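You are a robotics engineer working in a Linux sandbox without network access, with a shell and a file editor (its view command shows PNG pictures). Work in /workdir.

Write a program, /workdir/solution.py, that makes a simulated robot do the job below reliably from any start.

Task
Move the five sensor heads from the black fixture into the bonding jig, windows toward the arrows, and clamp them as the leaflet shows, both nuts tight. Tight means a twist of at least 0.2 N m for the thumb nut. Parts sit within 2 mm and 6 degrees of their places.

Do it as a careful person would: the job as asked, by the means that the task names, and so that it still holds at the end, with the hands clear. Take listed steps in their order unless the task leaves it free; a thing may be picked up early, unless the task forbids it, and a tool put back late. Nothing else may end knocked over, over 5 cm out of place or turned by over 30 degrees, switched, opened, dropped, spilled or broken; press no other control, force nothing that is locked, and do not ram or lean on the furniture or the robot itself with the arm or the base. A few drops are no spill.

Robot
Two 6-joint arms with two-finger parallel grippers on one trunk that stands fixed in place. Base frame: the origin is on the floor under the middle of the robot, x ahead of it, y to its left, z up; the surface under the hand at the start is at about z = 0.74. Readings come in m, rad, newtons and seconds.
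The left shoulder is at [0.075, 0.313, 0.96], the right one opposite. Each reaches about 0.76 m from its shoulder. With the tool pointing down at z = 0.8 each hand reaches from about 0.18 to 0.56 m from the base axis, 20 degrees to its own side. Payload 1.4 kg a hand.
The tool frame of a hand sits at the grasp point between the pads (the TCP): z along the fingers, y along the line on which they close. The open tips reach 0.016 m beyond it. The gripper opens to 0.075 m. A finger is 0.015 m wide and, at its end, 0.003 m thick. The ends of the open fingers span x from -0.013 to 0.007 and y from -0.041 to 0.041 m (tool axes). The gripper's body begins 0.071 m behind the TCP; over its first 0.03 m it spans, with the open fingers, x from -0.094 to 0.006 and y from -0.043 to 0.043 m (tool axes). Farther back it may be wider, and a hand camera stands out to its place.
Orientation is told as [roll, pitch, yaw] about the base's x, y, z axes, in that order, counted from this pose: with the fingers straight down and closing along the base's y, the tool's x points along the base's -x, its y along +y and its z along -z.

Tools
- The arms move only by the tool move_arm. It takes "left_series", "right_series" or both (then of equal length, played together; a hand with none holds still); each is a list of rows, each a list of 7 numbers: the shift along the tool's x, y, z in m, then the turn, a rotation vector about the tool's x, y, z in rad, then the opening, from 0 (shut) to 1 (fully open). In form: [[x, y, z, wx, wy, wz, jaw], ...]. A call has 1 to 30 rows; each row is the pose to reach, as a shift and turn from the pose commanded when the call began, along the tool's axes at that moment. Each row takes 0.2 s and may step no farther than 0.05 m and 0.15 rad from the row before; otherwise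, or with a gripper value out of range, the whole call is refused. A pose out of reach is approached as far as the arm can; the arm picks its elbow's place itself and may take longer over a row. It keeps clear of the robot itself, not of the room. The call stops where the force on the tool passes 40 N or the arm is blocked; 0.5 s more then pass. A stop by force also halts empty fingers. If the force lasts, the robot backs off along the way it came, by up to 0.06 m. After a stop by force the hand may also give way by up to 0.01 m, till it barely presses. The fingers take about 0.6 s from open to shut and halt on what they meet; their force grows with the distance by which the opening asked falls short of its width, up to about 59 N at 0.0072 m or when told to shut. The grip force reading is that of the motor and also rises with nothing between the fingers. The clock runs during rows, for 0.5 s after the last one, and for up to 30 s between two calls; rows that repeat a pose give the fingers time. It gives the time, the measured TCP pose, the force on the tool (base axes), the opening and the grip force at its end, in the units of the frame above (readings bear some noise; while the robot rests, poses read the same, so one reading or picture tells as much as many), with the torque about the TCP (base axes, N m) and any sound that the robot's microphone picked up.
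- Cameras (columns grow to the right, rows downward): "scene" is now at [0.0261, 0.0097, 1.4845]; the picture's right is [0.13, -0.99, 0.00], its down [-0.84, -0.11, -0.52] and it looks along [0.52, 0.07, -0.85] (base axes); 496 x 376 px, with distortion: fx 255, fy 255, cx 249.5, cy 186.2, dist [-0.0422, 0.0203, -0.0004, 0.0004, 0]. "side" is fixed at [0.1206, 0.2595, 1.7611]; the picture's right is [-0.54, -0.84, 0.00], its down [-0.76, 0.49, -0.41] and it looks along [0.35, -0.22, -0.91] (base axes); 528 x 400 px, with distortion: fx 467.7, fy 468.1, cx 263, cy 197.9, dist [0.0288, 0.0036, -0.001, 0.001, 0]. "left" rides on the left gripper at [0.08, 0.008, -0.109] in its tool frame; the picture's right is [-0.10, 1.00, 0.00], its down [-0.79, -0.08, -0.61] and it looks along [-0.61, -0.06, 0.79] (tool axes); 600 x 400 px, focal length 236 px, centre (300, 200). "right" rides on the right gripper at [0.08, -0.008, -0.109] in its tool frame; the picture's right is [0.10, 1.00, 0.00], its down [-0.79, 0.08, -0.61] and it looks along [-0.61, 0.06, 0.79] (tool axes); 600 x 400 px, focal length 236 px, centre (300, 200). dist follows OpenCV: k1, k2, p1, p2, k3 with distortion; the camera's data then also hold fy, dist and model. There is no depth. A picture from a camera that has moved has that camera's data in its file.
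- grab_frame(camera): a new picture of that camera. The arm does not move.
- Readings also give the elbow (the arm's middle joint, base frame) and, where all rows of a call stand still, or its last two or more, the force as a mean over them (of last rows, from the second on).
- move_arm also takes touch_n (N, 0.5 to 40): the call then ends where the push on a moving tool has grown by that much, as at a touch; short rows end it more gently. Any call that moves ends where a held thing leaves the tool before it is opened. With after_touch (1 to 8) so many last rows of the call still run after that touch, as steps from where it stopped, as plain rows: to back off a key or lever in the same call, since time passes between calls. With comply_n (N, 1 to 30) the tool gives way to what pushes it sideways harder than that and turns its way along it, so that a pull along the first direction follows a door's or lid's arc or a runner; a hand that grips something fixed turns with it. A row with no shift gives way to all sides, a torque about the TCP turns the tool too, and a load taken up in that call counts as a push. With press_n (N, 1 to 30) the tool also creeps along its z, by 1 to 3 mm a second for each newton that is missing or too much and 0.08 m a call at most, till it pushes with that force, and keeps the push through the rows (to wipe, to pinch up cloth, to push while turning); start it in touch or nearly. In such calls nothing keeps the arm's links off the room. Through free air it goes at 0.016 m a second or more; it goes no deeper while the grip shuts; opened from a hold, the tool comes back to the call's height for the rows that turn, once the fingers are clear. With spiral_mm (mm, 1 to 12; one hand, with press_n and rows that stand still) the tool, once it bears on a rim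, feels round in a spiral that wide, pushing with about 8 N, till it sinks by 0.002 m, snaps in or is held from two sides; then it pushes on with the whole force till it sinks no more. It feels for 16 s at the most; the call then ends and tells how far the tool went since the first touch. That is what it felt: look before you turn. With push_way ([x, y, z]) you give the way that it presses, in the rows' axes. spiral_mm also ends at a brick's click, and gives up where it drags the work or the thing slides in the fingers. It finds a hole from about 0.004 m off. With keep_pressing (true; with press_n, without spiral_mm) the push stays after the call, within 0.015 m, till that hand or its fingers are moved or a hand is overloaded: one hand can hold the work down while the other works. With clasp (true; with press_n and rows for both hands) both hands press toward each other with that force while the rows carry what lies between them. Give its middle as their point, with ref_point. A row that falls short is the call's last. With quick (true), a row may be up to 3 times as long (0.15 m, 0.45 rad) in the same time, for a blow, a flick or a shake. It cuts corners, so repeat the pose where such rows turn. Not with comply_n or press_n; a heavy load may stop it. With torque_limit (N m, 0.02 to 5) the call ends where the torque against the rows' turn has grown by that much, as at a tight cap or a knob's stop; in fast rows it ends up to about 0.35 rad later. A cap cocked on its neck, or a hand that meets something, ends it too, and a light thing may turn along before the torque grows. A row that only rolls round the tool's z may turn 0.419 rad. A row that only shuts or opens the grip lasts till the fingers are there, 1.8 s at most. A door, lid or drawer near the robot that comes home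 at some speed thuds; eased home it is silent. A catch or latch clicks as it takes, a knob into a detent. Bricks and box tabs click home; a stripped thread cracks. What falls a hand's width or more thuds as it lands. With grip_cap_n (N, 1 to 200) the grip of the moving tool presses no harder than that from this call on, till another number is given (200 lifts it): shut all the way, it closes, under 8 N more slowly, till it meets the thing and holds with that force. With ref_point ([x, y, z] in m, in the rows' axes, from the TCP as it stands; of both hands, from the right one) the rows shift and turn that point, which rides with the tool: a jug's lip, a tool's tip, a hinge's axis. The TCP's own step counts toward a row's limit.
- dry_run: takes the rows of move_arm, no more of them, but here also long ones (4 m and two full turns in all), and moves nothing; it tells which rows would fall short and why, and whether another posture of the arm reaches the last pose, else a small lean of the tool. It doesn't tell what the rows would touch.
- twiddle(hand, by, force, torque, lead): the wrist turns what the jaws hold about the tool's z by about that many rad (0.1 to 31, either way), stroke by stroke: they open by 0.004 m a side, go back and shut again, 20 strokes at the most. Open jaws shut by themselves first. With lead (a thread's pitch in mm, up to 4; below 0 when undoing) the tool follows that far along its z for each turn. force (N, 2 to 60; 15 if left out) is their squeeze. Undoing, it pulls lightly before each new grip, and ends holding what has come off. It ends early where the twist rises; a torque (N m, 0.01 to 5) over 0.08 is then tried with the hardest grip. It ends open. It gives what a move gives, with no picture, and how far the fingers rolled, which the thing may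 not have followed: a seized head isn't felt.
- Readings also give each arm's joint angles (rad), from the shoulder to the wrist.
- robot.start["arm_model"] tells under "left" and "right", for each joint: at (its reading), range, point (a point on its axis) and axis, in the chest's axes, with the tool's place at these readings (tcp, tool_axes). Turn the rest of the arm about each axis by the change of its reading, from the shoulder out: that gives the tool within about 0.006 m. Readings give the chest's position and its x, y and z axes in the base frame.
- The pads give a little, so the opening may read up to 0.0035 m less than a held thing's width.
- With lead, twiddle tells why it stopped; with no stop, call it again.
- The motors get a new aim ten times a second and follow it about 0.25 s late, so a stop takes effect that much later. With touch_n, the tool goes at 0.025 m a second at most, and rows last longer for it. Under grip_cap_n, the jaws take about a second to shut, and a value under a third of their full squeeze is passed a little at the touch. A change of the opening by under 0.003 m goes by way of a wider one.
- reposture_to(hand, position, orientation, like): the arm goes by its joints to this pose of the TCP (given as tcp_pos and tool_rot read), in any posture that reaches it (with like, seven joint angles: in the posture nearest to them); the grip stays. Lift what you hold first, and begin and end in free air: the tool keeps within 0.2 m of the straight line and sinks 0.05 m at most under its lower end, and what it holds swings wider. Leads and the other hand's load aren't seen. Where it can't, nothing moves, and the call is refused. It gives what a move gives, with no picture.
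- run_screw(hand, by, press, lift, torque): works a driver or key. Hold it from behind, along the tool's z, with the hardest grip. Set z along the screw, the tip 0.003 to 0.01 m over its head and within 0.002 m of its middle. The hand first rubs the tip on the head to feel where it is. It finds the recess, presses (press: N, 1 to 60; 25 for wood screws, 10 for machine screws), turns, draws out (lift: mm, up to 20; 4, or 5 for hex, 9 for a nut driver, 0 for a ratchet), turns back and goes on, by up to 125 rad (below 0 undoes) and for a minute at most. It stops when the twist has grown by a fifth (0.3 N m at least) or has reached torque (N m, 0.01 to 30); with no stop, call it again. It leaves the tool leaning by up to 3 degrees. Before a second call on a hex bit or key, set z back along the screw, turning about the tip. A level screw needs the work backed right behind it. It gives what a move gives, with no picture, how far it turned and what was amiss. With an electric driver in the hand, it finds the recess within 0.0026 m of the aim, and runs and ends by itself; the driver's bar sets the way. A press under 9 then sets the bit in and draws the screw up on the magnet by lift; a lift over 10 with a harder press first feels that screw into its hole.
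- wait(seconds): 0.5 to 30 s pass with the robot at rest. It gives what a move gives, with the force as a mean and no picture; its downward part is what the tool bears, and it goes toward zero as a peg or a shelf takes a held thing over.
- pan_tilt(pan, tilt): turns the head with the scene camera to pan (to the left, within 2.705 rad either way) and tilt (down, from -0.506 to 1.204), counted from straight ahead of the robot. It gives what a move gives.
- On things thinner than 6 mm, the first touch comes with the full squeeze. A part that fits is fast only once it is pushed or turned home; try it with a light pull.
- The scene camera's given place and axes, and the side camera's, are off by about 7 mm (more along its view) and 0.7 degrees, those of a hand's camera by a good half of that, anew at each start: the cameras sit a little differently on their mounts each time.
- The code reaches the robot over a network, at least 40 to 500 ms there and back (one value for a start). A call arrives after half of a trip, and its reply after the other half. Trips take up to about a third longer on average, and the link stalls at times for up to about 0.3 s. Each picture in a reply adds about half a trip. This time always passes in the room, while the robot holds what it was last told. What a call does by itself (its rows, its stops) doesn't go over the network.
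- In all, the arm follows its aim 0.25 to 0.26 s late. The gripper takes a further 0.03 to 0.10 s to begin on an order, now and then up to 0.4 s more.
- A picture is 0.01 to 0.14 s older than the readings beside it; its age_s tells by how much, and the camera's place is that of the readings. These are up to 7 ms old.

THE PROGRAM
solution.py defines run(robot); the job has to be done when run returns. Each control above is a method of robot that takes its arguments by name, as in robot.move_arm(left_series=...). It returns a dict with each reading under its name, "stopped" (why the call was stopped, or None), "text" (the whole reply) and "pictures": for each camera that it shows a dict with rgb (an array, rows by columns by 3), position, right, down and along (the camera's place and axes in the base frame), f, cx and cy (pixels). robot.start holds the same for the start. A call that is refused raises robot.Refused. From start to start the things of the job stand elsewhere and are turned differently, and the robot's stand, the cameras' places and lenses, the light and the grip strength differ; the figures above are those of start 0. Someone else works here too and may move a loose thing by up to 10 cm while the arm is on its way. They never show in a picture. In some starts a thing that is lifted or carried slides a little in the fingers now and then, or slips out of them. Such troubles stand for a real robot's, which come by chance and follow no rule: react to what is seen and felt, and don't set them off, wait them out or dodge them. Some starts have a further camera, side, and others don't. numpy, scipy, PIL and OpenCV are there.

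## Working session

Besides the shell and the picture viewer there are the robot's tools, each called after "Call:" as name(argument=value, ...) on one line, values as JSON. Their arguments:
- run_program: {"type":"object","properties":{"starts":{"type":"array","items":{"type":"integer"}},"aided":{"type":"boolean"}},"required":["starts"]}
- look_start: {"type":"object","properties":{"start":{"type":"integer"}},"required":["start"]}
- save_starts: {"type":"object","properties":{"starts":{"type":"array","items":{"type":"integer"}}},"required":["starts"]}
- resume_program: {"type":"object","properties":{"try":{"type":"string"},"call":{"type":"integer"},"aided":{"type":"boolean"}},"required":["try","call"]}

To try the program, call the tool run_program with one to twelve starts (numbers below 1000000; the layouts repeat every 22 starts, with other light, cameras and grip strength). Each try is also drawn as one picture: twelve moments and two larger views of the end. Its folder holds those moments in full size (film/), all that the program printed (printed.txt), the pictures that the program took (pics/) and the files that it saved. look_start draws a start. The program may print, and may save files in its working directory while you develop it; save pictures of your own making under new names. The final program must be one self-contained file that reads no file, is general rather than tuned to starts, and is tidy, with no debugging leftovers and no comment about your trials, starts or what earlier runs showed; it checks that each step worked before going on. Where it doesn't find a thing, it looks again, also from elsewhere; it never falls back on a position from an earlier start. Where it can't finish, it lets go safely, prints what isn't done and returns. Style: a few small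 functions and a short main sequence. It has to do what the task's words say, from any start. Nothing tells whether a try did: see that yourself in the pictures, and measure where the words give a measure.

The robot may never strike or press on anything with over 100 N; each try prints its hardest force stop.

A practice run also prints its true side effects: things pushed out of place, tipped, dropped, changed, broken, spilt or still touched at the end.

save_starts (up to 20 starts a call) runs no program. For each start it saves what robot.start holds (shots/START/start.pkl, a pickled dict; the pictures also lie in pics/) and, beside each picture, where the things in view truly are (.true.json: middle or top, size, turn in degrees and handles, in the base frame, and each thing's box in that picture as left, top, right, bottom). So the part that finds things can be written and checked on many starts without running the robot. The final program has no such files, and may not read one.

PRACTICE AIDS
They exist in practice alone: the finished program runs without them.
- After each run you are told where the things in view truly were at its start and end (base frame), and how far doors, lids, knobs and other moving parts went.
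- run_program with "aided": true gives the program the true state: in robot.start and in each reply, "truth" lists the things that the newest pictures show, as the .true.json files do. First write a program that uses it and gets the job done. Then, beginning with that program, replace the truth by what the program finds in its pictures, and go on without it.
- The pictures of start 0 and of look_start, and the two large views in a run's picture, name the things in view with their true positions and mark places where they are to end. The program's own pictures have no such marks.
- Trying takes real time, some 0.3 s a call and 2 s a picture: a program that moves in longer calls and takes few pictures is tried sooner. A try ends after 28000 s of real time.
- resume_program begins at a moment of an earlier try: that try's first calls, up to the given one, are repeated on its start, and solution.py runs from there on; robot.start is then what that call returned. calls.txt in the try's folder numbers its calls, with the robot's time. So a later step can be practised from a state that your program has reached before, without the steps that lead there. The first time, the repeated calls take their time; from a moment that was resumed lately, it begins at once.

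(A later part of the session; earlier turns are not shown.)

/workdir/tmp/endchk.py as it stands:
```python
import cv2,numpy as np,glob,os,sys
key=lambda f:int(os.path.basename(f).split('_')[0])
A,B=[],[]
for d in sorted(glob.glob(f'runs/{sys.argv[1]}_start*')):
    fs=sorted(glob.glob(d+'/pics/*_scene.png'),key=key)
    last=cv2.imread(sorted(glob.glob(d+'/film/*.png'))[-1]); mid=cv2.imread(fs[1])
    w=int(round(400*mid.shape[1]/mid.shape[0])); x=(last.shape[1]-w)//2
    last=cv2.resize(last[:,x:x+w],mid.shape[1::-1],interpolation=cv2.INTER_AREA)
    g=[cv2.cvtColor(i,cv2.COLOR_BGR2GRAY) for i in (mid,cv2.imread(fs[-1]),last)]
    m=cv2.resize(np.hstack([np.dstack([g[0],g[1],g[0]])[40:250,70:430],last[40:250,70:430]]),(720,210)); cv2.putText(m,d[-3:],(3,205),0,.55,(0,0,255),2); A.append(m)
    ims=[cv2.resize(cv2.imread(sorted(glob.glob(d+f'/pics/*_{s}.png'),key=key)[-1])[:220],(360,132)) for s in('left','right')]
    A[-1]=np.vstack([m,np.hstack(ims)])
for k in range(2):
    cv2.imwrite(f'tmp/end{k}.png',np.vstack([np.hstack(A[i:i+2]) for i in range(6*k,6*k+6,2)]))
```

View /workdir/tmp/end0.png

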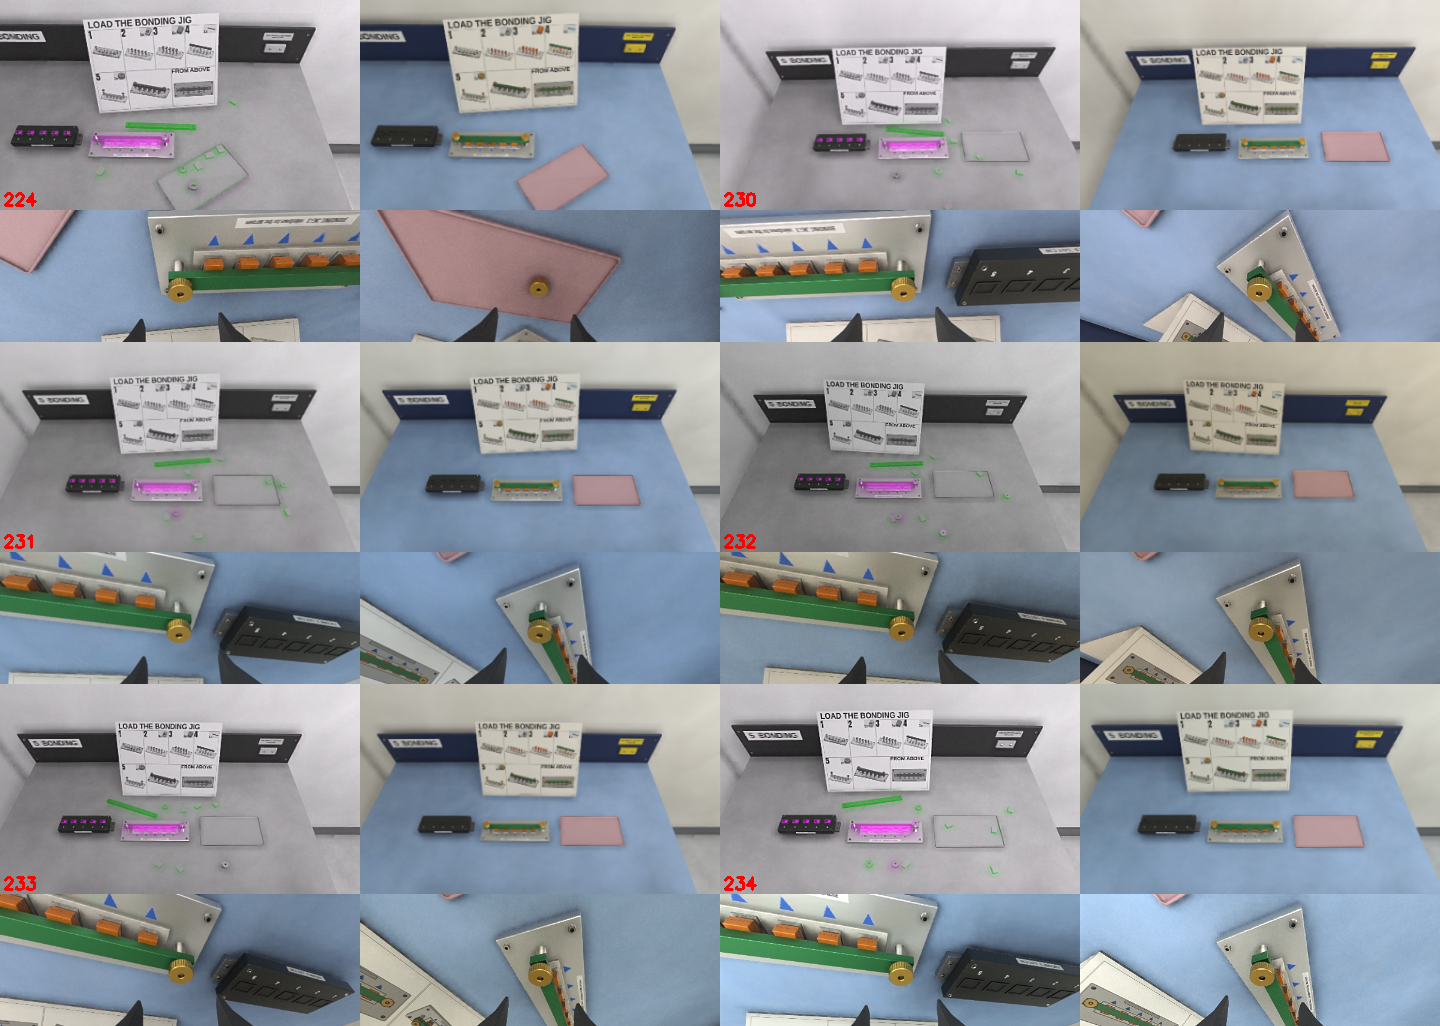

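View /workdir/tmp/end1.png

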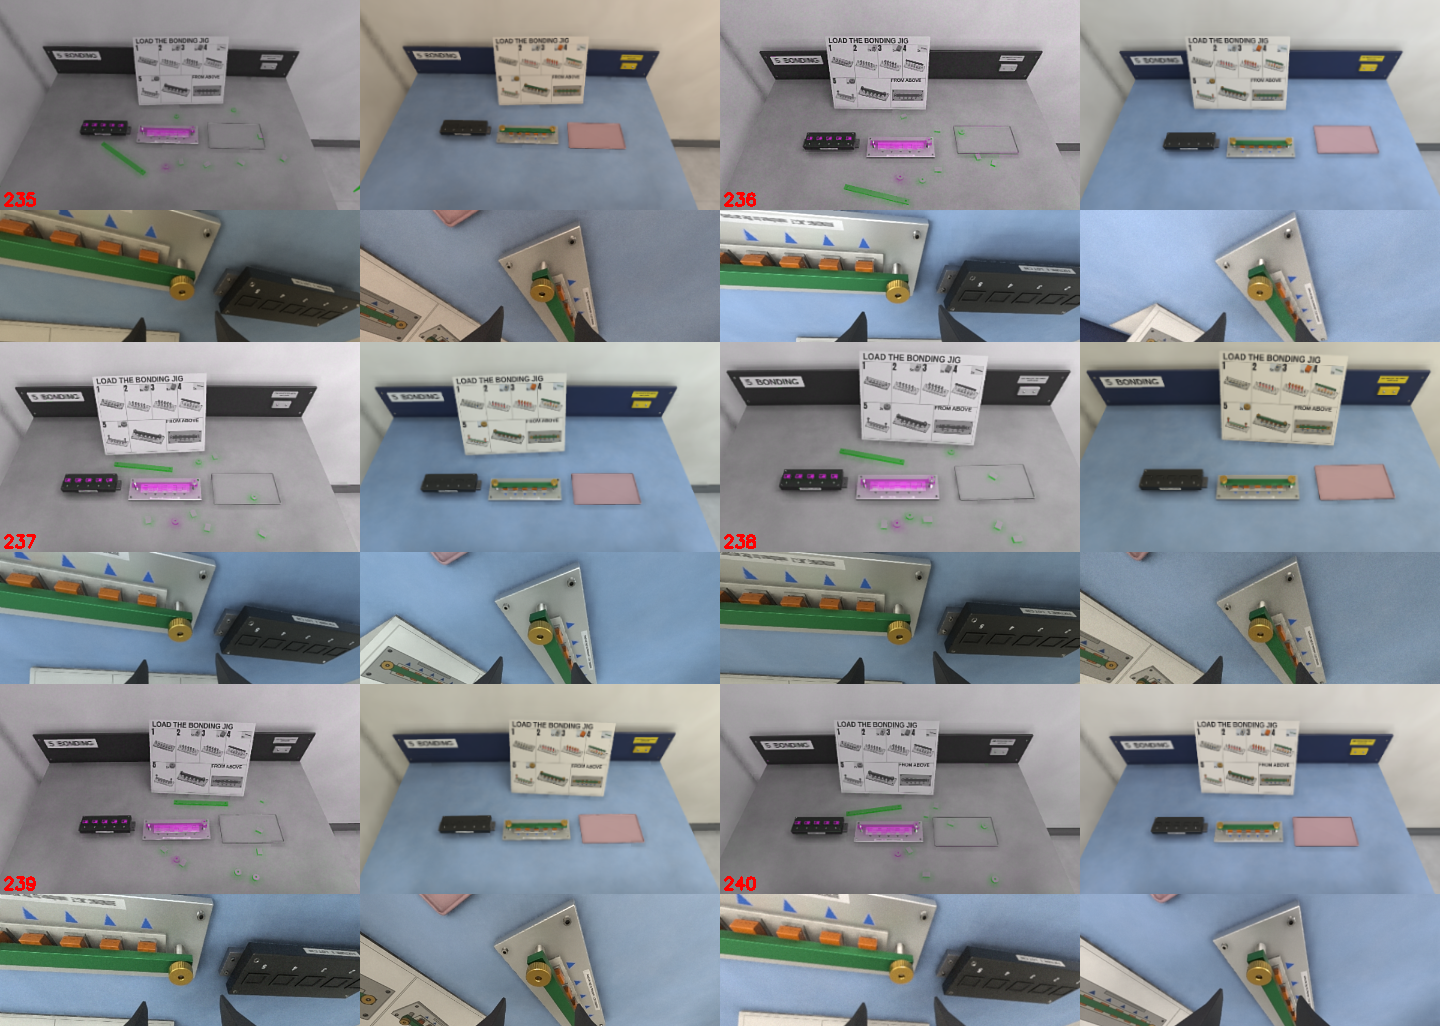

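Call:
run_program(starts=[242,243,244,245,246,247,248,249,250,251,263,285])

```text
start 242: the program ran to its end; ended at 2104 s after 1043 calls; force stops 0; side effects: none; picture: runs/065_start242/film.png
truly, at the start (base frame, m): sensor head middle [0.52, 0.363, 0.779], turned -90.0 degrees; pressure pad middle [0.369, -0.23, 0.745], turned -71.0 degrees; sensor head middle [0.52, 0.324, 0.779], turned -90.0 degrees; pressure pad middle [0.394, -0.082, 0.745], turned 91.0 degrees; sensor head middle [0.52, 0.285, 0.779], turned -90.0 degrees; pressure pad middle [0.405, 0.021, 0.745], turned -106.0 degrees; sensor head middle [0.52, 0.246, 0.779], turned -90.0 degrees; pressure pad middle [0.658, -0.19, 0.745], turned 4.0 degrees; sensor head middle [0.52, 0.207, 0.779], turned -90.0 degrees; pressure pad middle [0.402, -0.14, 0.745], turned -145.0 degrees; clamp bar middle [0.625, 0.263, 0.745], turned 75.0 degrees; thumb nut middle [0.638, 0.033, 0.747], turned 29.0 degrees; thumb nut middle [0.406, -0.027, 0.747], turned -137.0 degrees; kitting tray middle [0.505, -0.305, 0.744], turned -90.0 degrees
truly, at the end (base frame, m): sensor head middle [0.5, 0.072, 0.761], turned 0.0 degrees; pressure pad middle [0.5, 0.036, 0.767], turned 0.0 degrees; sensor head middle [0.5, 0.036, 0.761], turned 0.0 degrees; pressure pad middle [0.5, -0.072, 0.767], turned 0.0 degrees; sensor head middle [0.5, 0.0, 0.761], turned 0.0 degrees; pressure pad middle [0.5, -0.036, 0.767], turned -180.0 degrees; sensor head middle [0.5, -0.036, 0.761], turned 0.0 degrees; pressure pad middle [0.5, 0.072, 0.767], turned 0.0 degrees; sensor head middle [0.5, -0.072, 0.761], turned 0.0 degrees; pressure pad middle [0.5, 0.0, 0.767], turned -180.0 degrees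; clamp bar middle [0.499, -0.001, 0.779], turned -90.0 degrees; thumb nut middle [0.5, 0.108, 0.791], turned -13.0 degrees; thumb nut middle [0.5, -0.108, 0.791], turned 140.0 degrees; kitting tray middle [0.505, -0.305, 0.744], turned -90.0 degrees
Setback: the pressure pad is not where it was.
Done: five sensor heads are clamped in the jig, and both nuts are tight.

start 243: the program ran to its end; ended at 2750 s after 1180 calls; force stops 0; side effects: none; picture: runs/065_start243/film.png
truly, at the start (base frame, m): sensor head middle [0.57, 0.363, 0.779], turned -90.0 degrees; pressure pad middle [0.44, 0.002, 0.745], turned -19.0 degrees; sensor head middle [0.57, 0.324, 0.779], turned -90.0 degrees; pressure pad middle [0.704, -0.029, 0.745], turned -81.0 degrees; sensor head middle [0.57, 0.285, 0.779], turned -90.0 degrees; pressure pad middle [0.461, -0.247, 0.745], turned 63.0 degrees; sensor head middle [0.57, 0.246, 0.779], turned -90.0 degrees; pressure pad middle [0.545, -0.223, 0.749], turned 83.0 degrees; sensor head middle [0.57, 0.207, 0.779], turned -90.0 degrees; pressure pad middle [0.56, -0.366, 0.749], turned -46.0 degrees; clamp bar middle [0.648, 0.037, 0.745], turned -85.0 degrees; thumb nut middle [0.661, -0.127, 0.747], turned 128.0 degrees; thumb nut middle [0.384, -0.114, 0.747], turned -159.0 degrees; kitting tray middle [0.575, -0.321, 0.744], turned -92.0 degrees
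truly, at the end (base frame, m): sensor head middle [0.55, 0.072, 0.761], turned 0.0 degrees; pressure pad middle [0.55, -0.072, 0.767], turned 0.0 degrees; sensor head middle [0.55, 0.036, 0.761], turned 0.0 degrees; pressure pad middle [0.55, -0.036, 0.767], turned 0.0 degrees; sensor head middle [0.55, 0.0, 0.761], turned 0.0 degrees; pressure pad middle [0.55, 0.036, 0.767], turned 0.0 degrees; sensor head middle [0.55, -0.036, 0.761], turned 0.0 degrees; pressure pad middle [0.55, 0.0, 0.767], turned 0.0 degrees; sensor head middle [0.55, -0.072, 0.761], turned 0.0 degrees; pressure pad middle [0.55, 0.072, 0.767], turned 180.0 degrees; clamp bar middle [0.549, 0.0, 0.779], turned -90.0 degrees; thumb nut middle [0.55, 0.108, 0.791], turned 12.0 degrees; thumb nut middle [0.55, -0.108, 0.791], turned 148.0 degrees
Setback: the right arm stopped: stopped in row 9 (right hand): the held thing left the tool; the commanded pose is now the measured one.
Done: five sensor heads are clamped in the jig, and both nuts are tight.

start 244: the program ran to its end; ended at 2070 s after 1005 calls; force stops 0; side effects: none; picture: runs/065_start244/film.png
truly, at the start (base frame, m): sensor head middle [0.52, 0.463, 0.779], turned -90.0 degrees; pressure pad middle [0.265, -0.096, 0.745], turned 159.0 degrees; sensor head middle [0.52, 0.424, 0.779], turned -90.0 degrees; pressure pad middle [0.62, 0.082, 0.745], turned -101.0 degrees; sensor head middle [0.52, 0.385, 0.779], turned -90.0 degrees; pressure pad middle [0.583, -0.045, 0.745], turned 147.0 degrees; sensor head middle [0.52, 0.346, 0.779], turned -90.0 degrees; pressure pad middle [0.635, -0.006, 0.745], turned 130.0 degrees; sensor head middle [0.52, 0.307, 0.779], turned -90.0 degrees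; pressure pad middle [0.312, -0.001, 0.745], turned -102.0 degrees; clamp bar middle [0.363, 0.324, 0.745], turned -92.0 degrees; thumb nut middle [0.673, -0.181, 0.747], turned -60.0 degrees; thumb nut middle [0.34, 0.086, 0.747], turned 134.0 degrees; kitting tray middle [0.505, -0.205, 0.744], turned -90.0 degrees
truly, at the end (base frame, m): sensor head middle [0.5, 0.172, 0.761], turned 0.0 degrees; pressure pad middle [0.5, 0.172, 0.767], turned 179.0 degrees; sensor head middle [0.5, 0.136, 0.761], turned 0.0 degrees; pressure pad middle [0.5, 0.1, 0.767], turned -180.0 degrees; sensor head middle [0.5, 0.1, 0.761], turned 0.0 degrees; pressure pad middle [0.5, 0.136, 0.767], turned 180.0 degrees; sensor head middle [0.5, 0.064, 0.761], turned 0.0 degrees; pressure pad middle [0.5, 0.028, 0.767], turned -180.0 degrees; sensor head middle [0.5, 0.028, 0.761], turned 0.0 degrees; pressure pad middle [0.5, 0.064, 0.767], turned 0.0 degrees; clamp bar middle [0.5, 0.1, 0.779], turned 90.0 degrees; thumb nut middle [0.5, 0.208, 0.791], turned -27.0 degrees; thumb nut middle [0.5, -0.008, 0.791], turned 99.0 degrees
Done: five sensor heads are clamped in the jig, and both nuts are tight.

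start 245: the program ran to its end; ended at 2268 s after 1055 calls; force stops 0; side effects: none; picture: runs/065_start245/film.png
truly, at the start (base frame, m): sensor head middle [0.52, 0.363, 0.779], turned -90.0 degrees; pressure pad middle [0.376, -0.001, 0.745], turned 119.0 degrees; sensor head middle [0.52, 0.324, 0.779], turned -90.0 degrees; pressure pad middle [0.686, -0.162, 0.745], turned -143.0 degrees; sensor head middle [0.52, 0.285, 0.779], turned -90.0 degrees; pressure pad middle [0.319, -0.207, 0.745], turned 70.0 degrees; sensor head middle [0.52, 0.246, 0.779], turned -90.0 degrees; pressure pad middle [0.644, -0.191, 0.745], turned -83.0 degrees; sensor head middle [0.529, 0.174, 0.757], turned -177.0 degrees; pressure pad middle [0.348, -0.116, 0.745], turned 149.0 degrees; clamp bar middle [0.593, -0.035, 0.745], turned -83.0 degrees; thumb nut middle [0.452, -0.261, 0.751], turned 59.0 degrees; thumb nut middle [0.526, -0.461, 0.747], turned -22.0 degrees; kitting tray middle [0.505, -0.305, 0.744], turned -90.0 degrees; leaflet middle [0.734, 0.104, 0.873], turned -91.0 degrees
truly, at the end (base frame, m): sensor head middle [0.5, 0.072, 0.761], turned 0.0 degrees; pressure pad middle [0.5, -0.035, 0.767], turned 0.0 degrees; sensor head middle [0.5, 0.036, 0.761], turned 0.0 degrees; pressure pad middle [0.5, 0.0, 0.767], turned -180.0 degrees; sensor head middle [0.5, 0.0, 0.761], turned 0.0 degrees; pressure pad middle [0.5, 0.037, 0.767], turned 0.0 degrees; sensor head middle [0.5, -0.036, 0.761], turned 0.0 degrees; pressure pad middle [0.5, 0.072, 0.767], turned 0.0 degrees; sensor head middle [0.5, -0.072, 0.761], turned 0.0 degrees; pressure pad middle [0.5, -0.072, 0.767], turned 180.0 degrees; clamp bar middle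 [0.5, 0.001, 0.779], turned -90.0 degrees; thumb nut middle [0.5, -0.108, 0.791], turned 75.0 degrees; thumb nut middle [0.5, 0.108, 0.791], turned 26.0 degrees
Setback: the pressure pad is not where it was.
Done: five sensor heads are clamped in the jig, and both nuts are tight.

start 246: the program ran to its end; ended at 1892 s after 973 calls; force stops 0; side effects: none; picture: runs/065_start246/film.png
truly, at the start (base frame, m): sensor head middle [0.52, 0.513, 0.779], turned -90.0 degrees; pressure pad middle [0.694, -0.197, 0.745], turned -131.0 degrees; sensor head middle [0.52, 0.474, 0.779], turned -90.0 degrees; pressure pad middle [0.402, 0.237, 0.745], turned 153.0 degrees; sensor head middle [0.52, 0.435, 0.779], turned -90.0 degrees; pressure pad middle [0.485, -0.132, 0.749], turned -157.0 degrees; sensor head middle [0.52, 0.396, 0.779], turned -90.0 degrees; pressure pad middle [0.462, -0.097, 0.749], turned -75.0 degrees; sensor head middle [0.52, 0.357, 0.779], turned -90.0 degrees; pressure pad middle [0.423, -0.06, 0.749], turned -151.0 degrees; clamp bar middle [0.579, 0.062, 0.745], turned -91.0 degrees; thumb nut middle [0.411, -0.013, 0.751], turned 110.0 degrees; thumb nut middle [0.355, -0.04, 0.751], turned 137.0 degrees; kitting tray middle [0.387, -0.073, 0.744], turned -57.0 degrees
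truly, at the end (base frame, m): sensor head middle [0.5, 0.222, 0.761], turned 0.0 degrees; pressure pad middle [0.5, 0.078, 0.767], turned 0.0 degrees; sensor head middle [0.5, 0.186, 0.761], turned 0.0 degrees; pressure pad middle [0.5, 0.114, 0.767], turned -180.0 degrees; sensor head middle [0.5, 0.15, 0.761], turned 0.0 degrees; pressure pad middle [0.5, 0.222, 0.767], turned -180.0 degrees; sensor head middle [0.5, 0.114, 0.761], turned 0.0 degrees; pressure pad middle [0.5, 0.187, 0.767], turned 0.0 degrees; sensor head middle [0.5, 0.078, 0.761], turned 0.0 degrees; pressure pad middle [0.5, 0.15, 0.767], turned 180.0 degrees; clamp bar middle [0.5, 0.15, 0.779], turned -90.0 degrees; thumb nut middle [0.5, 0.042, 0.791], turned 27.0 degrees; thumb nut middle [0.5, 0.258, 0.791], turned 162.0 degrees
Setback: the clamp bar is not where it was.
Setback: not all parts are within easy reach.
Done: five sensor heads are clamped in the jig, and both nuts are tight.

start 247: the program ran to its end; ended at 1998 s after 986 calls; force stops 0; side effects: none; picture: runs/065_start247/film.png
truly, at the start (base frame, m): sensor head middle [0.52, 0.413, 0.779], turned -90.0 degrees; pressure pad middle [0.59, -0.432, 0.745], turned 108.0 degrees; sensor head middle [0.52, 0.374, 0.779], turned -90.0 degrees; pressure pad middle [0.404, 0.148, 0.745], turned 165.0 degrees; sensor head middle [0.52, 0.335, 0.779], turned -90.0 degrees; pressure pad middle [0.276, -0.274, 0.745], turned -132.0 degrees; sensor head middle [0.52, 0.296, 0.779], turned -90.0 degrees; pressure pad middle [0.385, -0.034, 0.745], turned -1.0 degrees; sensor head middle [0.52, 0.257, 0.779], turned -90.0 degrees; pressure pad middle [0.357, -0.348, 0.745], turned 132.0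 degrees; clamp bar middle [0.623, 0.184, 0.745], turned -64.0 degrees; thumb nut middle [0.636, -0.109, 0.747], turned 93.0 degrees; thumb nut middle [0.564, -0.213, 0.751], turned -51.0 degrees; kitting tray middle [0.505, -0.255, 0.744], turned -90.0 degrees
truly, at the end (base frame, m): sensor head middle [0.5, 0.122, 0.761], turned 0.0 degrees; pressure pad middle [0.5, 0.122, 0.767], turned 180.0 degrees; sensor head middle [0.5, 0.086, 0.761], turned 0.0 degrees; pressure pad middle [0.5, 0.014, 0.767], turned -180.0 degrees; sensor head middle [0.5, 0.05, 0.761], turned 0.0 degrees; pressure pad middle [0.5, 0.05, 0.767], turned 180.0 degrees; sensor head middle [0.5, 0.014, 0.761], turned 0.0 degrees; pressure pad middle [0.5, -0.022, 0.767], turned 0.0 degrees; sensor head middle [0.5, -0.022, 0.761], turned 0.0 degrees; pressure pad middle [0.5, 0.086, 0.767], turned -180.0 degrees; clamp bar middle [0.5, 0.05, 0.779], turned -90.0 degrees; thumb nut middle [0.5, 0.158, 0.791], turned 112.0 degrees; thumb nut middle [0.5, -0.058, 0.791], turned -62.0 degrees
Setback: the thumb nut is not where it was.
Setback: not all parts are within easy reach.
Done: five sensor heads are clamped in the jig, and both nuts are tight.

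start 248: the program ran to its end; ended at 2218 s after 1036 calls; force stops 0; side effects: none; picture: runs/065_start248/film.png
truly, at the start (base frame, m): sensor head middle [0.52, 0.413, 0.779], turned -90.0 degrees; pressure pad middle [0.396, -0.339, 0.745], turned -31.0 degrees; sensor head middle [0.52, 0.374, 0.779], turned -90.0 degrees; pressure pad middle [0.61, -0.174, 0.749], turned 152.0 degrees; sensor head middle [0.52, 0.335, 0.779], turned -90.0 degrees; pressure pad middle [0.47, -0.326, 0.749], turned -136.0 degrees; sensor head middle [0.52, 0.296, 0.779], turned -90.0 degrees; pressure pad middle [0.391, 0.021, 0.745], turned -77.0 degrees; sensor head middle [0.52, 0.257, 0.779], turned -90.0 degrees; pressure pad middle [0.396, -0.46, 0.745], turned -18.0 degrees; clamp bar middle [0.675, 0.332, 0.745], turned 29.0 degrees; thumb nut middle [0.621, -0.036, 0.747], turned 123.0 degrees; thumb nut middle [0.298, -0.077, 0.747], turned -16.0 degrees; kitting tray middle [0.523, -0.25, 0.744], turned -112.0 degrees
truly, at the end (base frame, m): sensor head middle [0.5, 0.122, 0.761], turned 0.0 degrees; pressure pad middle [0.5, 0.086, 0.767], turned 0.0 degrees; sensor head middle [0.5, 0.086, 0.761], turned 0.0 degrees; pressure pad middle [0.5, 0.014, 0.767], turned 180.0 degrees; sensor head middle [0.5, 0.05, 0.761], turned 0.0 degrees; pressure pad middle [0.5, 0.05, 0.767], turned -180.0 degrees; sensor head middle [0.5, 0.014, 0.761], turned 0.0 degrees; pressure pad middle [0.5, -0.022, 0.767], turned 180.0 degrees; sensor head middle [0.5, -0.022, 0.761], turned 0.0 degrees; pressure pad middle [0.5, 0.122, 0.767], turned 0.0 degrees; clamp bar middle [0.499, 0.051, 0.779], turned -90.0 degrees; thumb nut middle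 [0.5, 0.158, 0.791], turned 141.0 degrees; thumb nut middle [0.5, -0.058, 0.791], turned -81.0 degrees
Setback: the left arm stopped: stopped in row 9 (left hand): the held thing left the tool; the commanded pose is now the measured one.
Done: five sensor heads are clamped in the jig, and both nuts are tight.

start 249: the program ran to its end; ended at 1989 s after 1029 calls; force stops 0; side effects: none; picture: runs/065_start249/film.png
truly, at the start (base frame, m): sensor head middle [0.52, 0.313, 0.779], turned -90.0 degrees; pressure pad middle [0.434, -0.11, 0.745], turned 44.0 degrees; sensor head middle [0.52, 0.274, 0.779], turned -90.0 degrees; pressure pad middle [0.617, -0.183, 0.745], turned -133.0 degrees; sensor head middle [0.52, 0.235, 0.779], turned -90.0 degrees; pressure pad middle [0.382, -0.076, 0.745], turned 116.0 degrees; sensor head middle [0.52, 0.196, 0.779], turned -90.0 degrees; pressure pad middle [0.289, -0.415, 0.745], turned 41.0 degrees; sensor head middle [0.52, 0.157, 0.779], turned -90.0 degrees; pressure pad middle [0.599, -0.259, 0.745], turned 25.0 degrees; clamp bar middle [0.336, -0.134, 0.745], turned -89.0 degrees; thumb nut middle [0.645, -0.128, 0.747], turned -21.0 degrees; thumb nut middle [0.459, -0.303, 0.751], turned -61.0 degrees; kitting tray middle [0.505, -0.355, 0.744], turned -90.0 degrees
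truly, at the end (base frame, m): sensor head middle [0.5, 0.022, 0.761], turned 0.0 degrees; pressure pad middle [0.5, -0.122, 0.767], turned 0.0 degrees; sensor head middle [0.5, -0.014, 0.761], turned 0.0 degrees; pressure pad middle [0.5, -0.05, 0.767], turned -180.0 degrees; sensor head middle [0.5, -0.05, 0.761], turned 0.0 degrees; pressure pad middle [0.5, -0.086, 0.767], turned 0.0 degrees; sensor head middle [0.5, -0.086, 0.761], turned 0.0 degrees; pressure pad middle [0.5, 0.022, 0.767], turned 0.0 degrees; sensor head middle [0.5, -0.122, 0.761], turned 0.0 degrees; pressure pad middle [0.5, -0.014, 0.767], turned 0.0 degrees; clamp bar middle [0.5, -0.051, 0.779], turned -90.0 degrees; thumb nut middle [0.5, -0.158, 0.791], turned -79.0 degrees; thumb nut middle [0.5, 0.058, 0.791], turned -40.0 degrees; kitting tray middle [0.505, -0.355, 0.744], turned -90.0 degrees
Done: five sensor heads are clamped in the jig, and both nuts are tight.

start 250: the program ran to its end; ended at 2638 s after 1115 calls; force stops 0; side effects: none; picture: runs/065_start250/film.png
truly, at the start (base frame, m): sensor head middle [0.57, 0.363, 0.779], turned -90.0 degrees; pressure pad middle [0.454, 0.044, 0.745], turned 177.0 degrees; sensor head middle [0.57, 0.324, 0.779], turned -90.0 degrees; pressure pad middle [0.45, -0.073, 0.745], turned 167.0 degrees; sensor head middle [0.57, 0.285, 0.779], turned -90.0 degrees; pressure pad middle [0.707, -0.119, 0.745], turned 0.0 degrees; sensor head middle [0.57, 0.246, 0.779], turned -90.0 degrees; pressure pad middle [0.374, -0.405, 0.745], turned 7.0 degrees; sensor head middle [0.57, 0.207, 0.779], turned -90.0 degrees; pressure pad middle [0.388, -0.151, 0.745], turned 178.0 degrees; clamp bar middle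 [0.632, 0.133, 0.745], turned -93.0 degrees; thumb nut middle [0.506, -0.301, 0.751], turned 40.0 degrees; thumb nut middle [0.711, -0.218, 0.747], turned -130.0 degrees; kitting tray middle [0.554, -0.278, 0.744], turned -93.0 degrees
truly, at the end (base frame, m): sensor head middle [0.55, 0.072, 0.761], turned 0.0 degrees; pressure pad middle [0.55, -0.036, 0.767], turned -180.0 degrees; sensor head middle [0.55, 0.036, 0.761], turned 0.0 degrees; pressure pad middle [0.55, -0.072, 0.767], turned 180.0 degrees; sensor head middle [0.55, 0.0, 0.761], turned 0.0 degrees; pressure pad middle [0.55, 0.0, 0.767], turned 0.0 degrees; sensor head middle [0.55, -0.036, 0.761], turned 0.0 degrees; pressure pad middle [0.55, 0.072, 0.767], turned 0.0 degrees; sensor head middle [0.55, -0.072, 0.761], turned 0.0 degrees; pressure pad middle [0.55, 0.036, 0.767], turned 180.0 degrees; clamp bar middle [0.549, 0.0, 0.779], turned -90.0 degrees; thumb nut middle [0.55, -0.108, 0.791], turned -125.0 degrees; thumb nut middle [0.55, 0.108, 0.791], turned -114.0 degrees
Setback: the right arm stopped: stopped in row 9 (right hand): the held thing left the tool; the commanded pose is now the measured one.
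Setback: the right arm stopped: stopped in row 1 (right hand): the held thing left the tool; the commanded pose is now the measured one.
Done: five sensor heads are clamped in the jig, and both nuts are tight.

start 251: the program ran to its end; ended at 2098 s after 1062 calls; force stops 0; side effects: none; picture: runs/065_start251/film.png
truly, at the start (base frame, m): sensor head middle [0.52, 0.413, 0.779], turned -90.0 degrees; pressure pad middle [0.597, 0.031, 0.745], turned 116.0 degrees; sensor head middle [0.52, 0.374, 0.779], turned -90.0 degrees; pressure pad middle [0.317, -0.273, 0.745], turned 116.0 degrees; sensor head middle [0.52, 0.335, 0.779], turned -90.0 degrees; pressure pad middle [0.619, -0.059, 0.745], turned 92.0 degrees; sensor head middle [0.52, 0.296, 0.779], turned -90.0 degrees; pressure pad middle [0.496, -0.206, 0.749], turned -166.0 degrees; sensor head middle [0.52, 0.257, 0.779], turned -90.0 degrees; pressure pad middle [0.575, -0.356, 0.749], turned -158.0 degrees; clamp bar middle [0.382, 0.133, 0.745], turned 85.0 degrees; thumb nut middle [0.527, -0.425, 0.749], turned 71.0 degrees; thumb nut middle [0.512, -0.254, 0.751], turned 34.0 degrees; kitting tray middle [0.517, -0.292, 0.744], turned -84.0 degrees
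truly, at the end (base frame, m): sensor head middle [0.5, 0.122, 0.761], turned 0.0 degrees; pressure pad middle [0.5, -0.022, 0.767], turned 180.0 degrees; sensor head middle [0.5, 0.086, 0.761], turned 0.0 degrees; pressure pad middle [0.5, 0.087, 0.767], turned -180.0 degrees; sensor head middle [0.5, 0.05, 0.761], turned 0.0 degrees; pressure pad middle [0.5, 0.015, 0.767], turned 180.0 degrees; sensor head middle [0.5, 0.014, 0.761], turned 0.0 degrees; pressure pad middle [0.5, 0.05, 0.767], turned -180.0 degrees; sensor head middle [0.5, -0.022, 0.761], turned 0.0 degrees; pressure pad middle [0.5, 0.122, 0.767], turned 180.0 degrees; clamp bar middle [0.5, 0.049, 0.779], turned 90.0 degrees; thumb nut middle [0.5, 0.158, 0.791], turned 107.0 degrees; thumb nut middle [0.5, -0.058, 0.791], turned 38.0 degrees
Setback: the fingers did not shut on the sensor head.
Done: five sensor heads are clamped in the jig, and both nuts are tight.

start 263: the program ran to its end; ended at 1953 s after 982 calls; force stops 0; side effects: none; picture: runs/065_start263/film.png
truly, at the start (base frame, m): sensor head middle [0.52, 0.413, 0.779], turned -90.0 degrees; pressure pad middle [0.39, 0.041, 0.745], turned -79.0 degrees; sensor head middle [0.52, 0.374, 0.779], turned -90.0 degrees; pressure pad middle [0.35, -0.308, 0.745], turned -68.0 degrees; sensor head middle [0.52, 0.335, 0.779], turned -90.0 degrees; pressure pad middle [0.504, -0.251, 0.749], turned -156.0 degrees; sensor head middle [0.52, 0.296, 0.779], turned -90.0 degrees; pressure pad middle [0.407, -0.377, 0.745], turned 51.0 degrees; sensor head middle [0.52, 0.257, 0.779], turned -90.0 degrees; pressure pad middle [0.35, -0.37, 0.745], turned -83.0 degrees; clamp bar middle [0.607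, 0.102, 0.745], turned -94.0 degrees; thumb nut middle [0.721, -0.189, 0.747], turned -104.0 degrees; thumb nut middle [0.298, -0.022, 0.747], turned -160.0 degrees; kitting tray middle [0.532, -0.281, 0.744], turned -90.0 degrees
truly, at the end (base frame, m): sensor head middle [0.5, 0.122, 0.761], turned 0.0 degrees; pressure pad middle [0.5, -0.022, 0.767], turned 180.0 degrees; sensor head middle [0.5, 0.086, 0.761], turned 0.0 degrees; pressure pad middle [0.5, 0.051, 0.767], turned 0.0 degrees; sensor head middle [0.5, 0.05, 0.761], turned 0.0 degrees; pressure pad middle [0.5, 0.014, 0.767], turned -180.0 degrees; sensor head middle [0.5, 0.014, 0.761], turned 0.0 degrees; pressure pad middle [0.5, 0.122, 0.767], turned 0.0 degrees; sensor head middle [0.5, -0.022, 0.761], turned 0.0 degrees; pressure pad middle [0.5, 0.086, 0.767], turned 0.0 degrees; clamp bar middle [0.499, 0.049, 0.779], turned -90.0 degrees; thumb nut middle [0.5, 0.158, 0.791], turned -39.0 degrees; thumb nut middle [0.5, -0.058, 0.791], turned 124.0 degrees
Done: five sensor heads are clamped in the jig, and both nuts are tight.

start 285: the program ran to its end; ended at 1928 s after 983 calls; force stops 0; side effects: none; picture: runs/065_start285/film.png
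truly, at the start (base frame, m): sensor head middle [0.52, 0.413, 0.779], turned -90.0 degrees; pressure pad middle [0.39, 0.04, 0.745], turned -79.0 degrees; sensor head middle [0.52, 0.374, 0.779], turned -90.0 degrees; pressure pad middle [0.35, -0.308, 0.745], turned -68.0 degrees; sensor head middle [0.52, 0.335, 0.779], turned -90.0 degrees; pressure pad middle [0.504, -0.251, 0.749], turned -156.0 degrees; sensor head middle [0.52, 0.296, 0.779], turned -90.0 degrees; pressure pad middle [0.407, -0.377, 0.745], turned 51.0 degrees; sensor head middle [0.52, 0.257, 0.779], turned -90.0 degrees; pressure pad middle [0.35, -0.37, 0.745], turned -83.0 degrees; clamp bar middle [0.607, 0.102, 0.745], turned -94.0 degrees; thumb nut middle [0.721, -0.189, 0.747], turned -104.0 degrees; thumb nut middle [0.298, -0.022, 0.747], turned -160.0 degrees; kitting tray middle [0.532, -0.281, 0.744], turned -90.0 degrees
truly, at the end (base frame, m): sensor head middle [0.5, 0.122, 0.761], turned 0.0 degrees; pressure pad middle [0.5, -0.022, 0.767], turned -180.0 degrees; sensor head middle [0.5, 0.086, 0.761], turned 0.0 degrees; pressure pad middle [0.5, 0.05, 0.767], turned 0.0 degrees; sensor head middle [0.5, 0.05, 0.761], turned 0.0 degrees; pressure pad middle [0.5, 0.014, 0.767], turned 180.0 degrees; sensor head middle [0.5, 0.014, 0.761], turned 0.0 degrees; pressure pad middle [0.5, 0.122, 0.767], turned 0.0 degrees; sensor head middle [0.5, -0.022, 0.761], turned 0.0 degrees; pressure pad middle [0.5, 0.086, 0.767], turned 0.0 degrees; clamp bar middle [0.499, 0.05, 0.779], turned -90.0 degrees; thumb nut middle [0.5, 0.158, 0.791], turned -59.0 degrees; thumb nut middle [0.5, -0.058, 0.791], turned 125.0 degrees
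Done: five sensor heads are clamped in the jig, and both nuts are tight.
```

```bash
cd /workdir && python3 tmp/endchk.py 065; cmp solution.py tmp/solution_064.py && cmp solution.py runs/065_start285/solution.py && echo same; cat runs/06[45]_start*/printed.txt | sed -E 's/the (left|right) arm stopped.*held thing left.*/SLIP/' | sort | uniq -c; grep -lE "left the tool|between the fingers" runs/06[45]_start*/printed.txt
```

```text
same
     24 Done: five sensor heads are clamped in the jig, and both nuts are tight.
      7 Setback: SLIP
      3 Setback: not all parts are within easy reach.
      2 Setback: the clamp bar is not where it was.
      3 Setback: the fingers did not shut on the sensor head.
      1 Setback: the pressure pad does not go into its seat.
      4 Setback: the pressure pad is not where it was.
      3 Setback: the sensor head does not sit right.
      1 Setback: the sensor head is not to be seen between the fingers.
      1 Setback: the thumb nut is not to be seen between the fingers.
      3 Setback: the thumb nut is not where it was.
runs/064_start224/printed.txt
runs/064_start231/printed.txt
runs/064_start236/printed.txt
runs/064_start240/printed.txt
runs/065_start243/printed.txt
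runs/065_start248/printed.txt
runs/065_start250/printed.txt
```

View /workdir/tmp/end0.png

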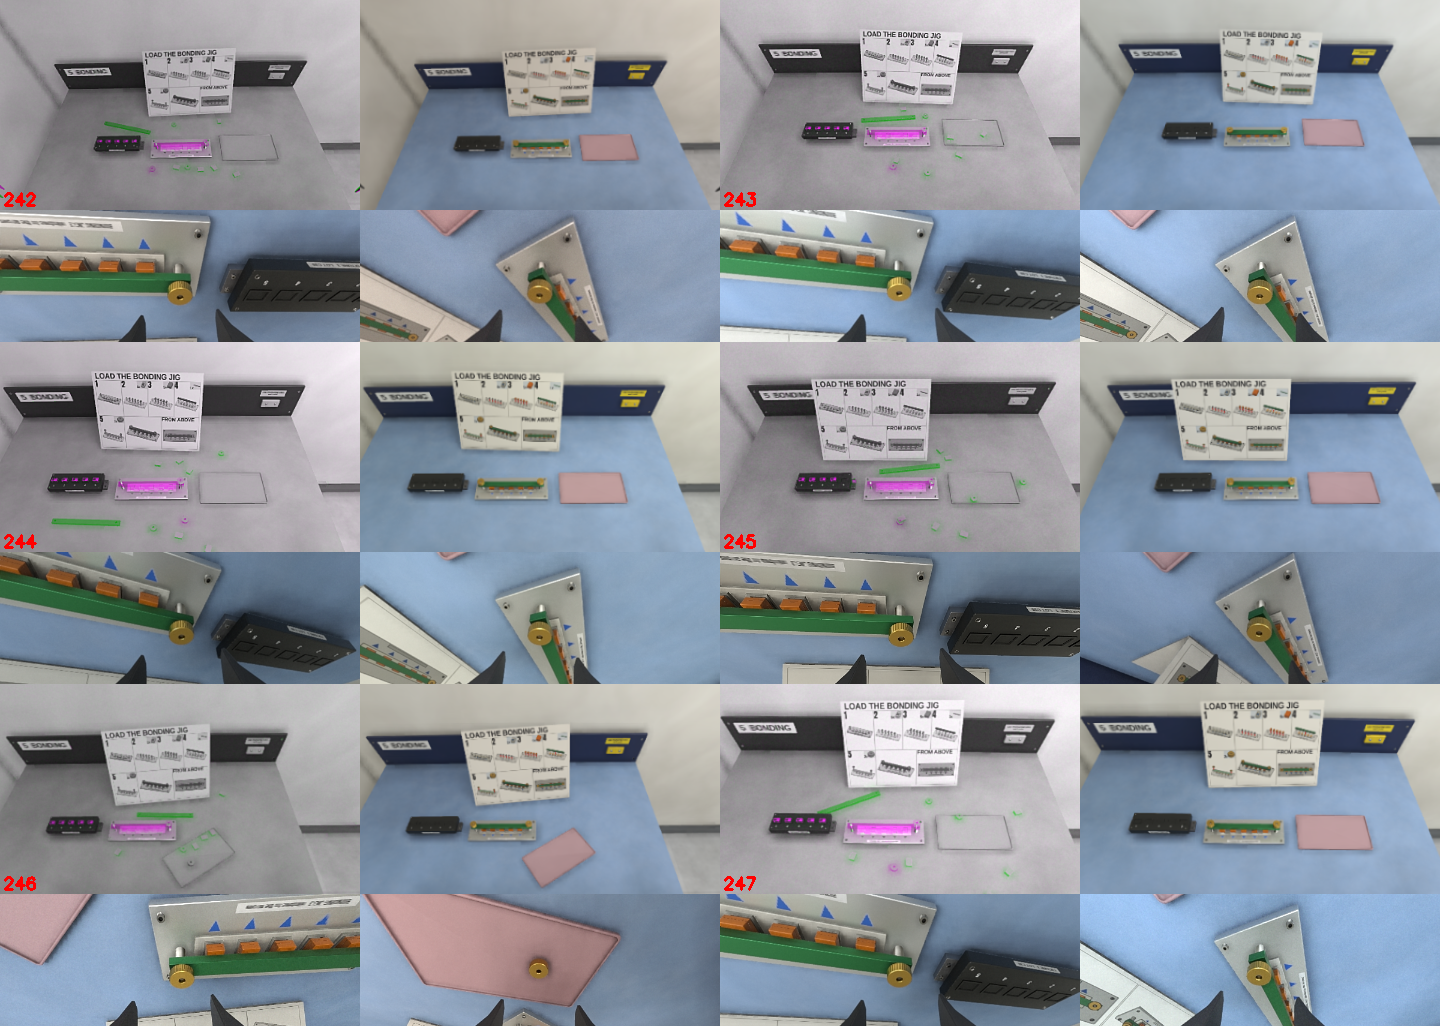

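View /workdir/tmp/end1.png

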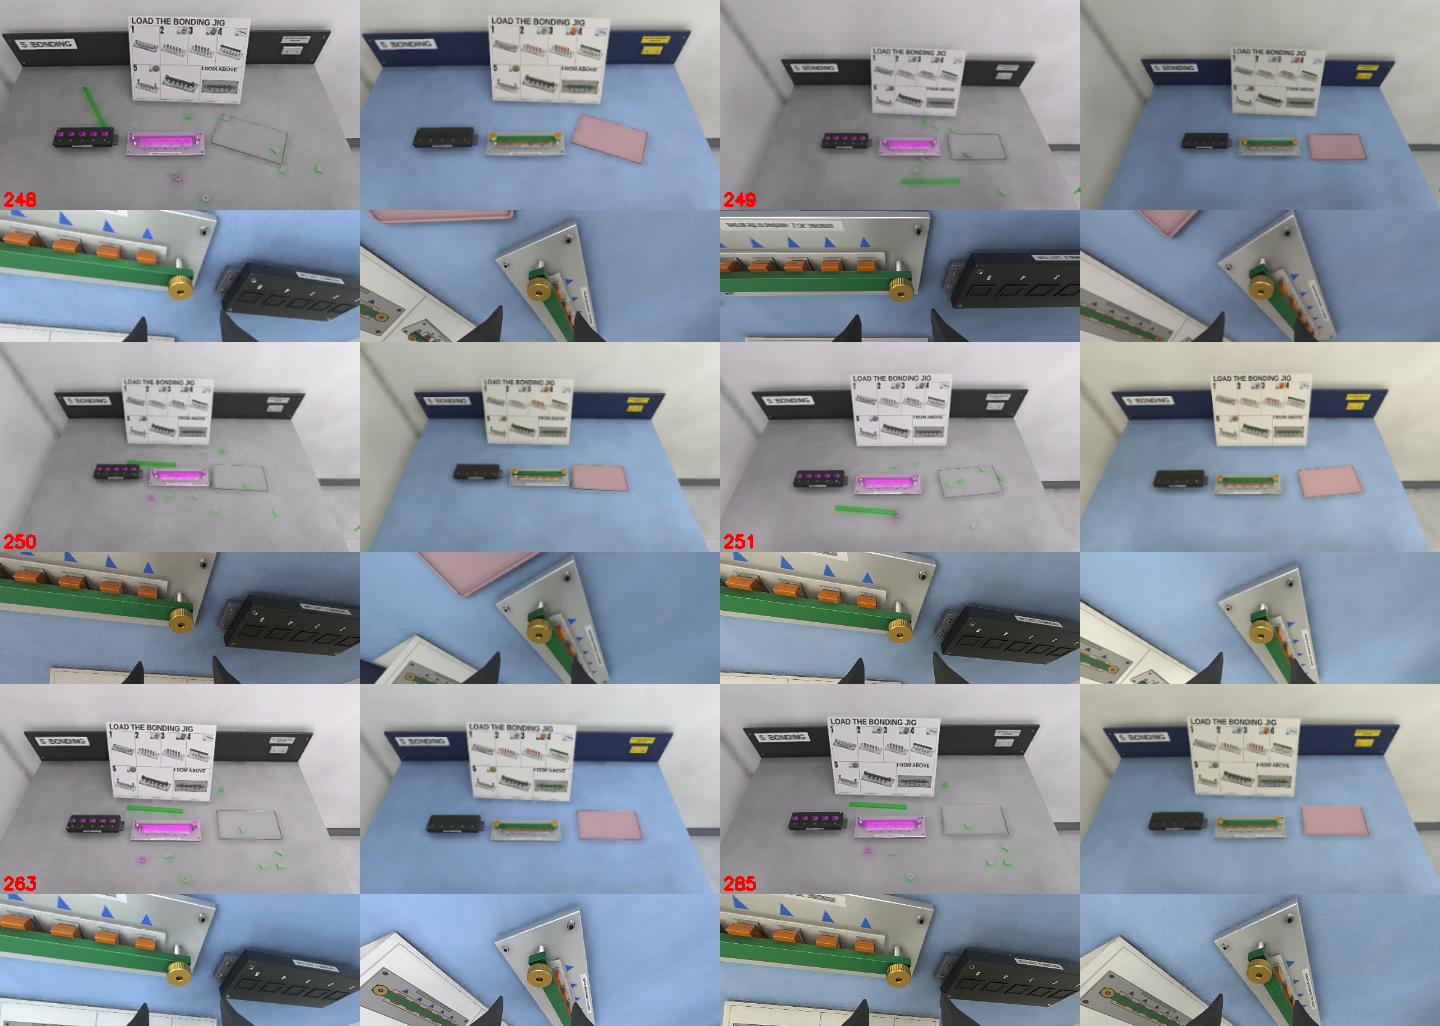

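```bash
cd /workdir && cmp solution.py tmp/solution_064.py && echo identical && python3 -m py_compile solution.py && echo compiles && wc -l solution.py
```

```text
identical
compiles
1641 solution.py
```

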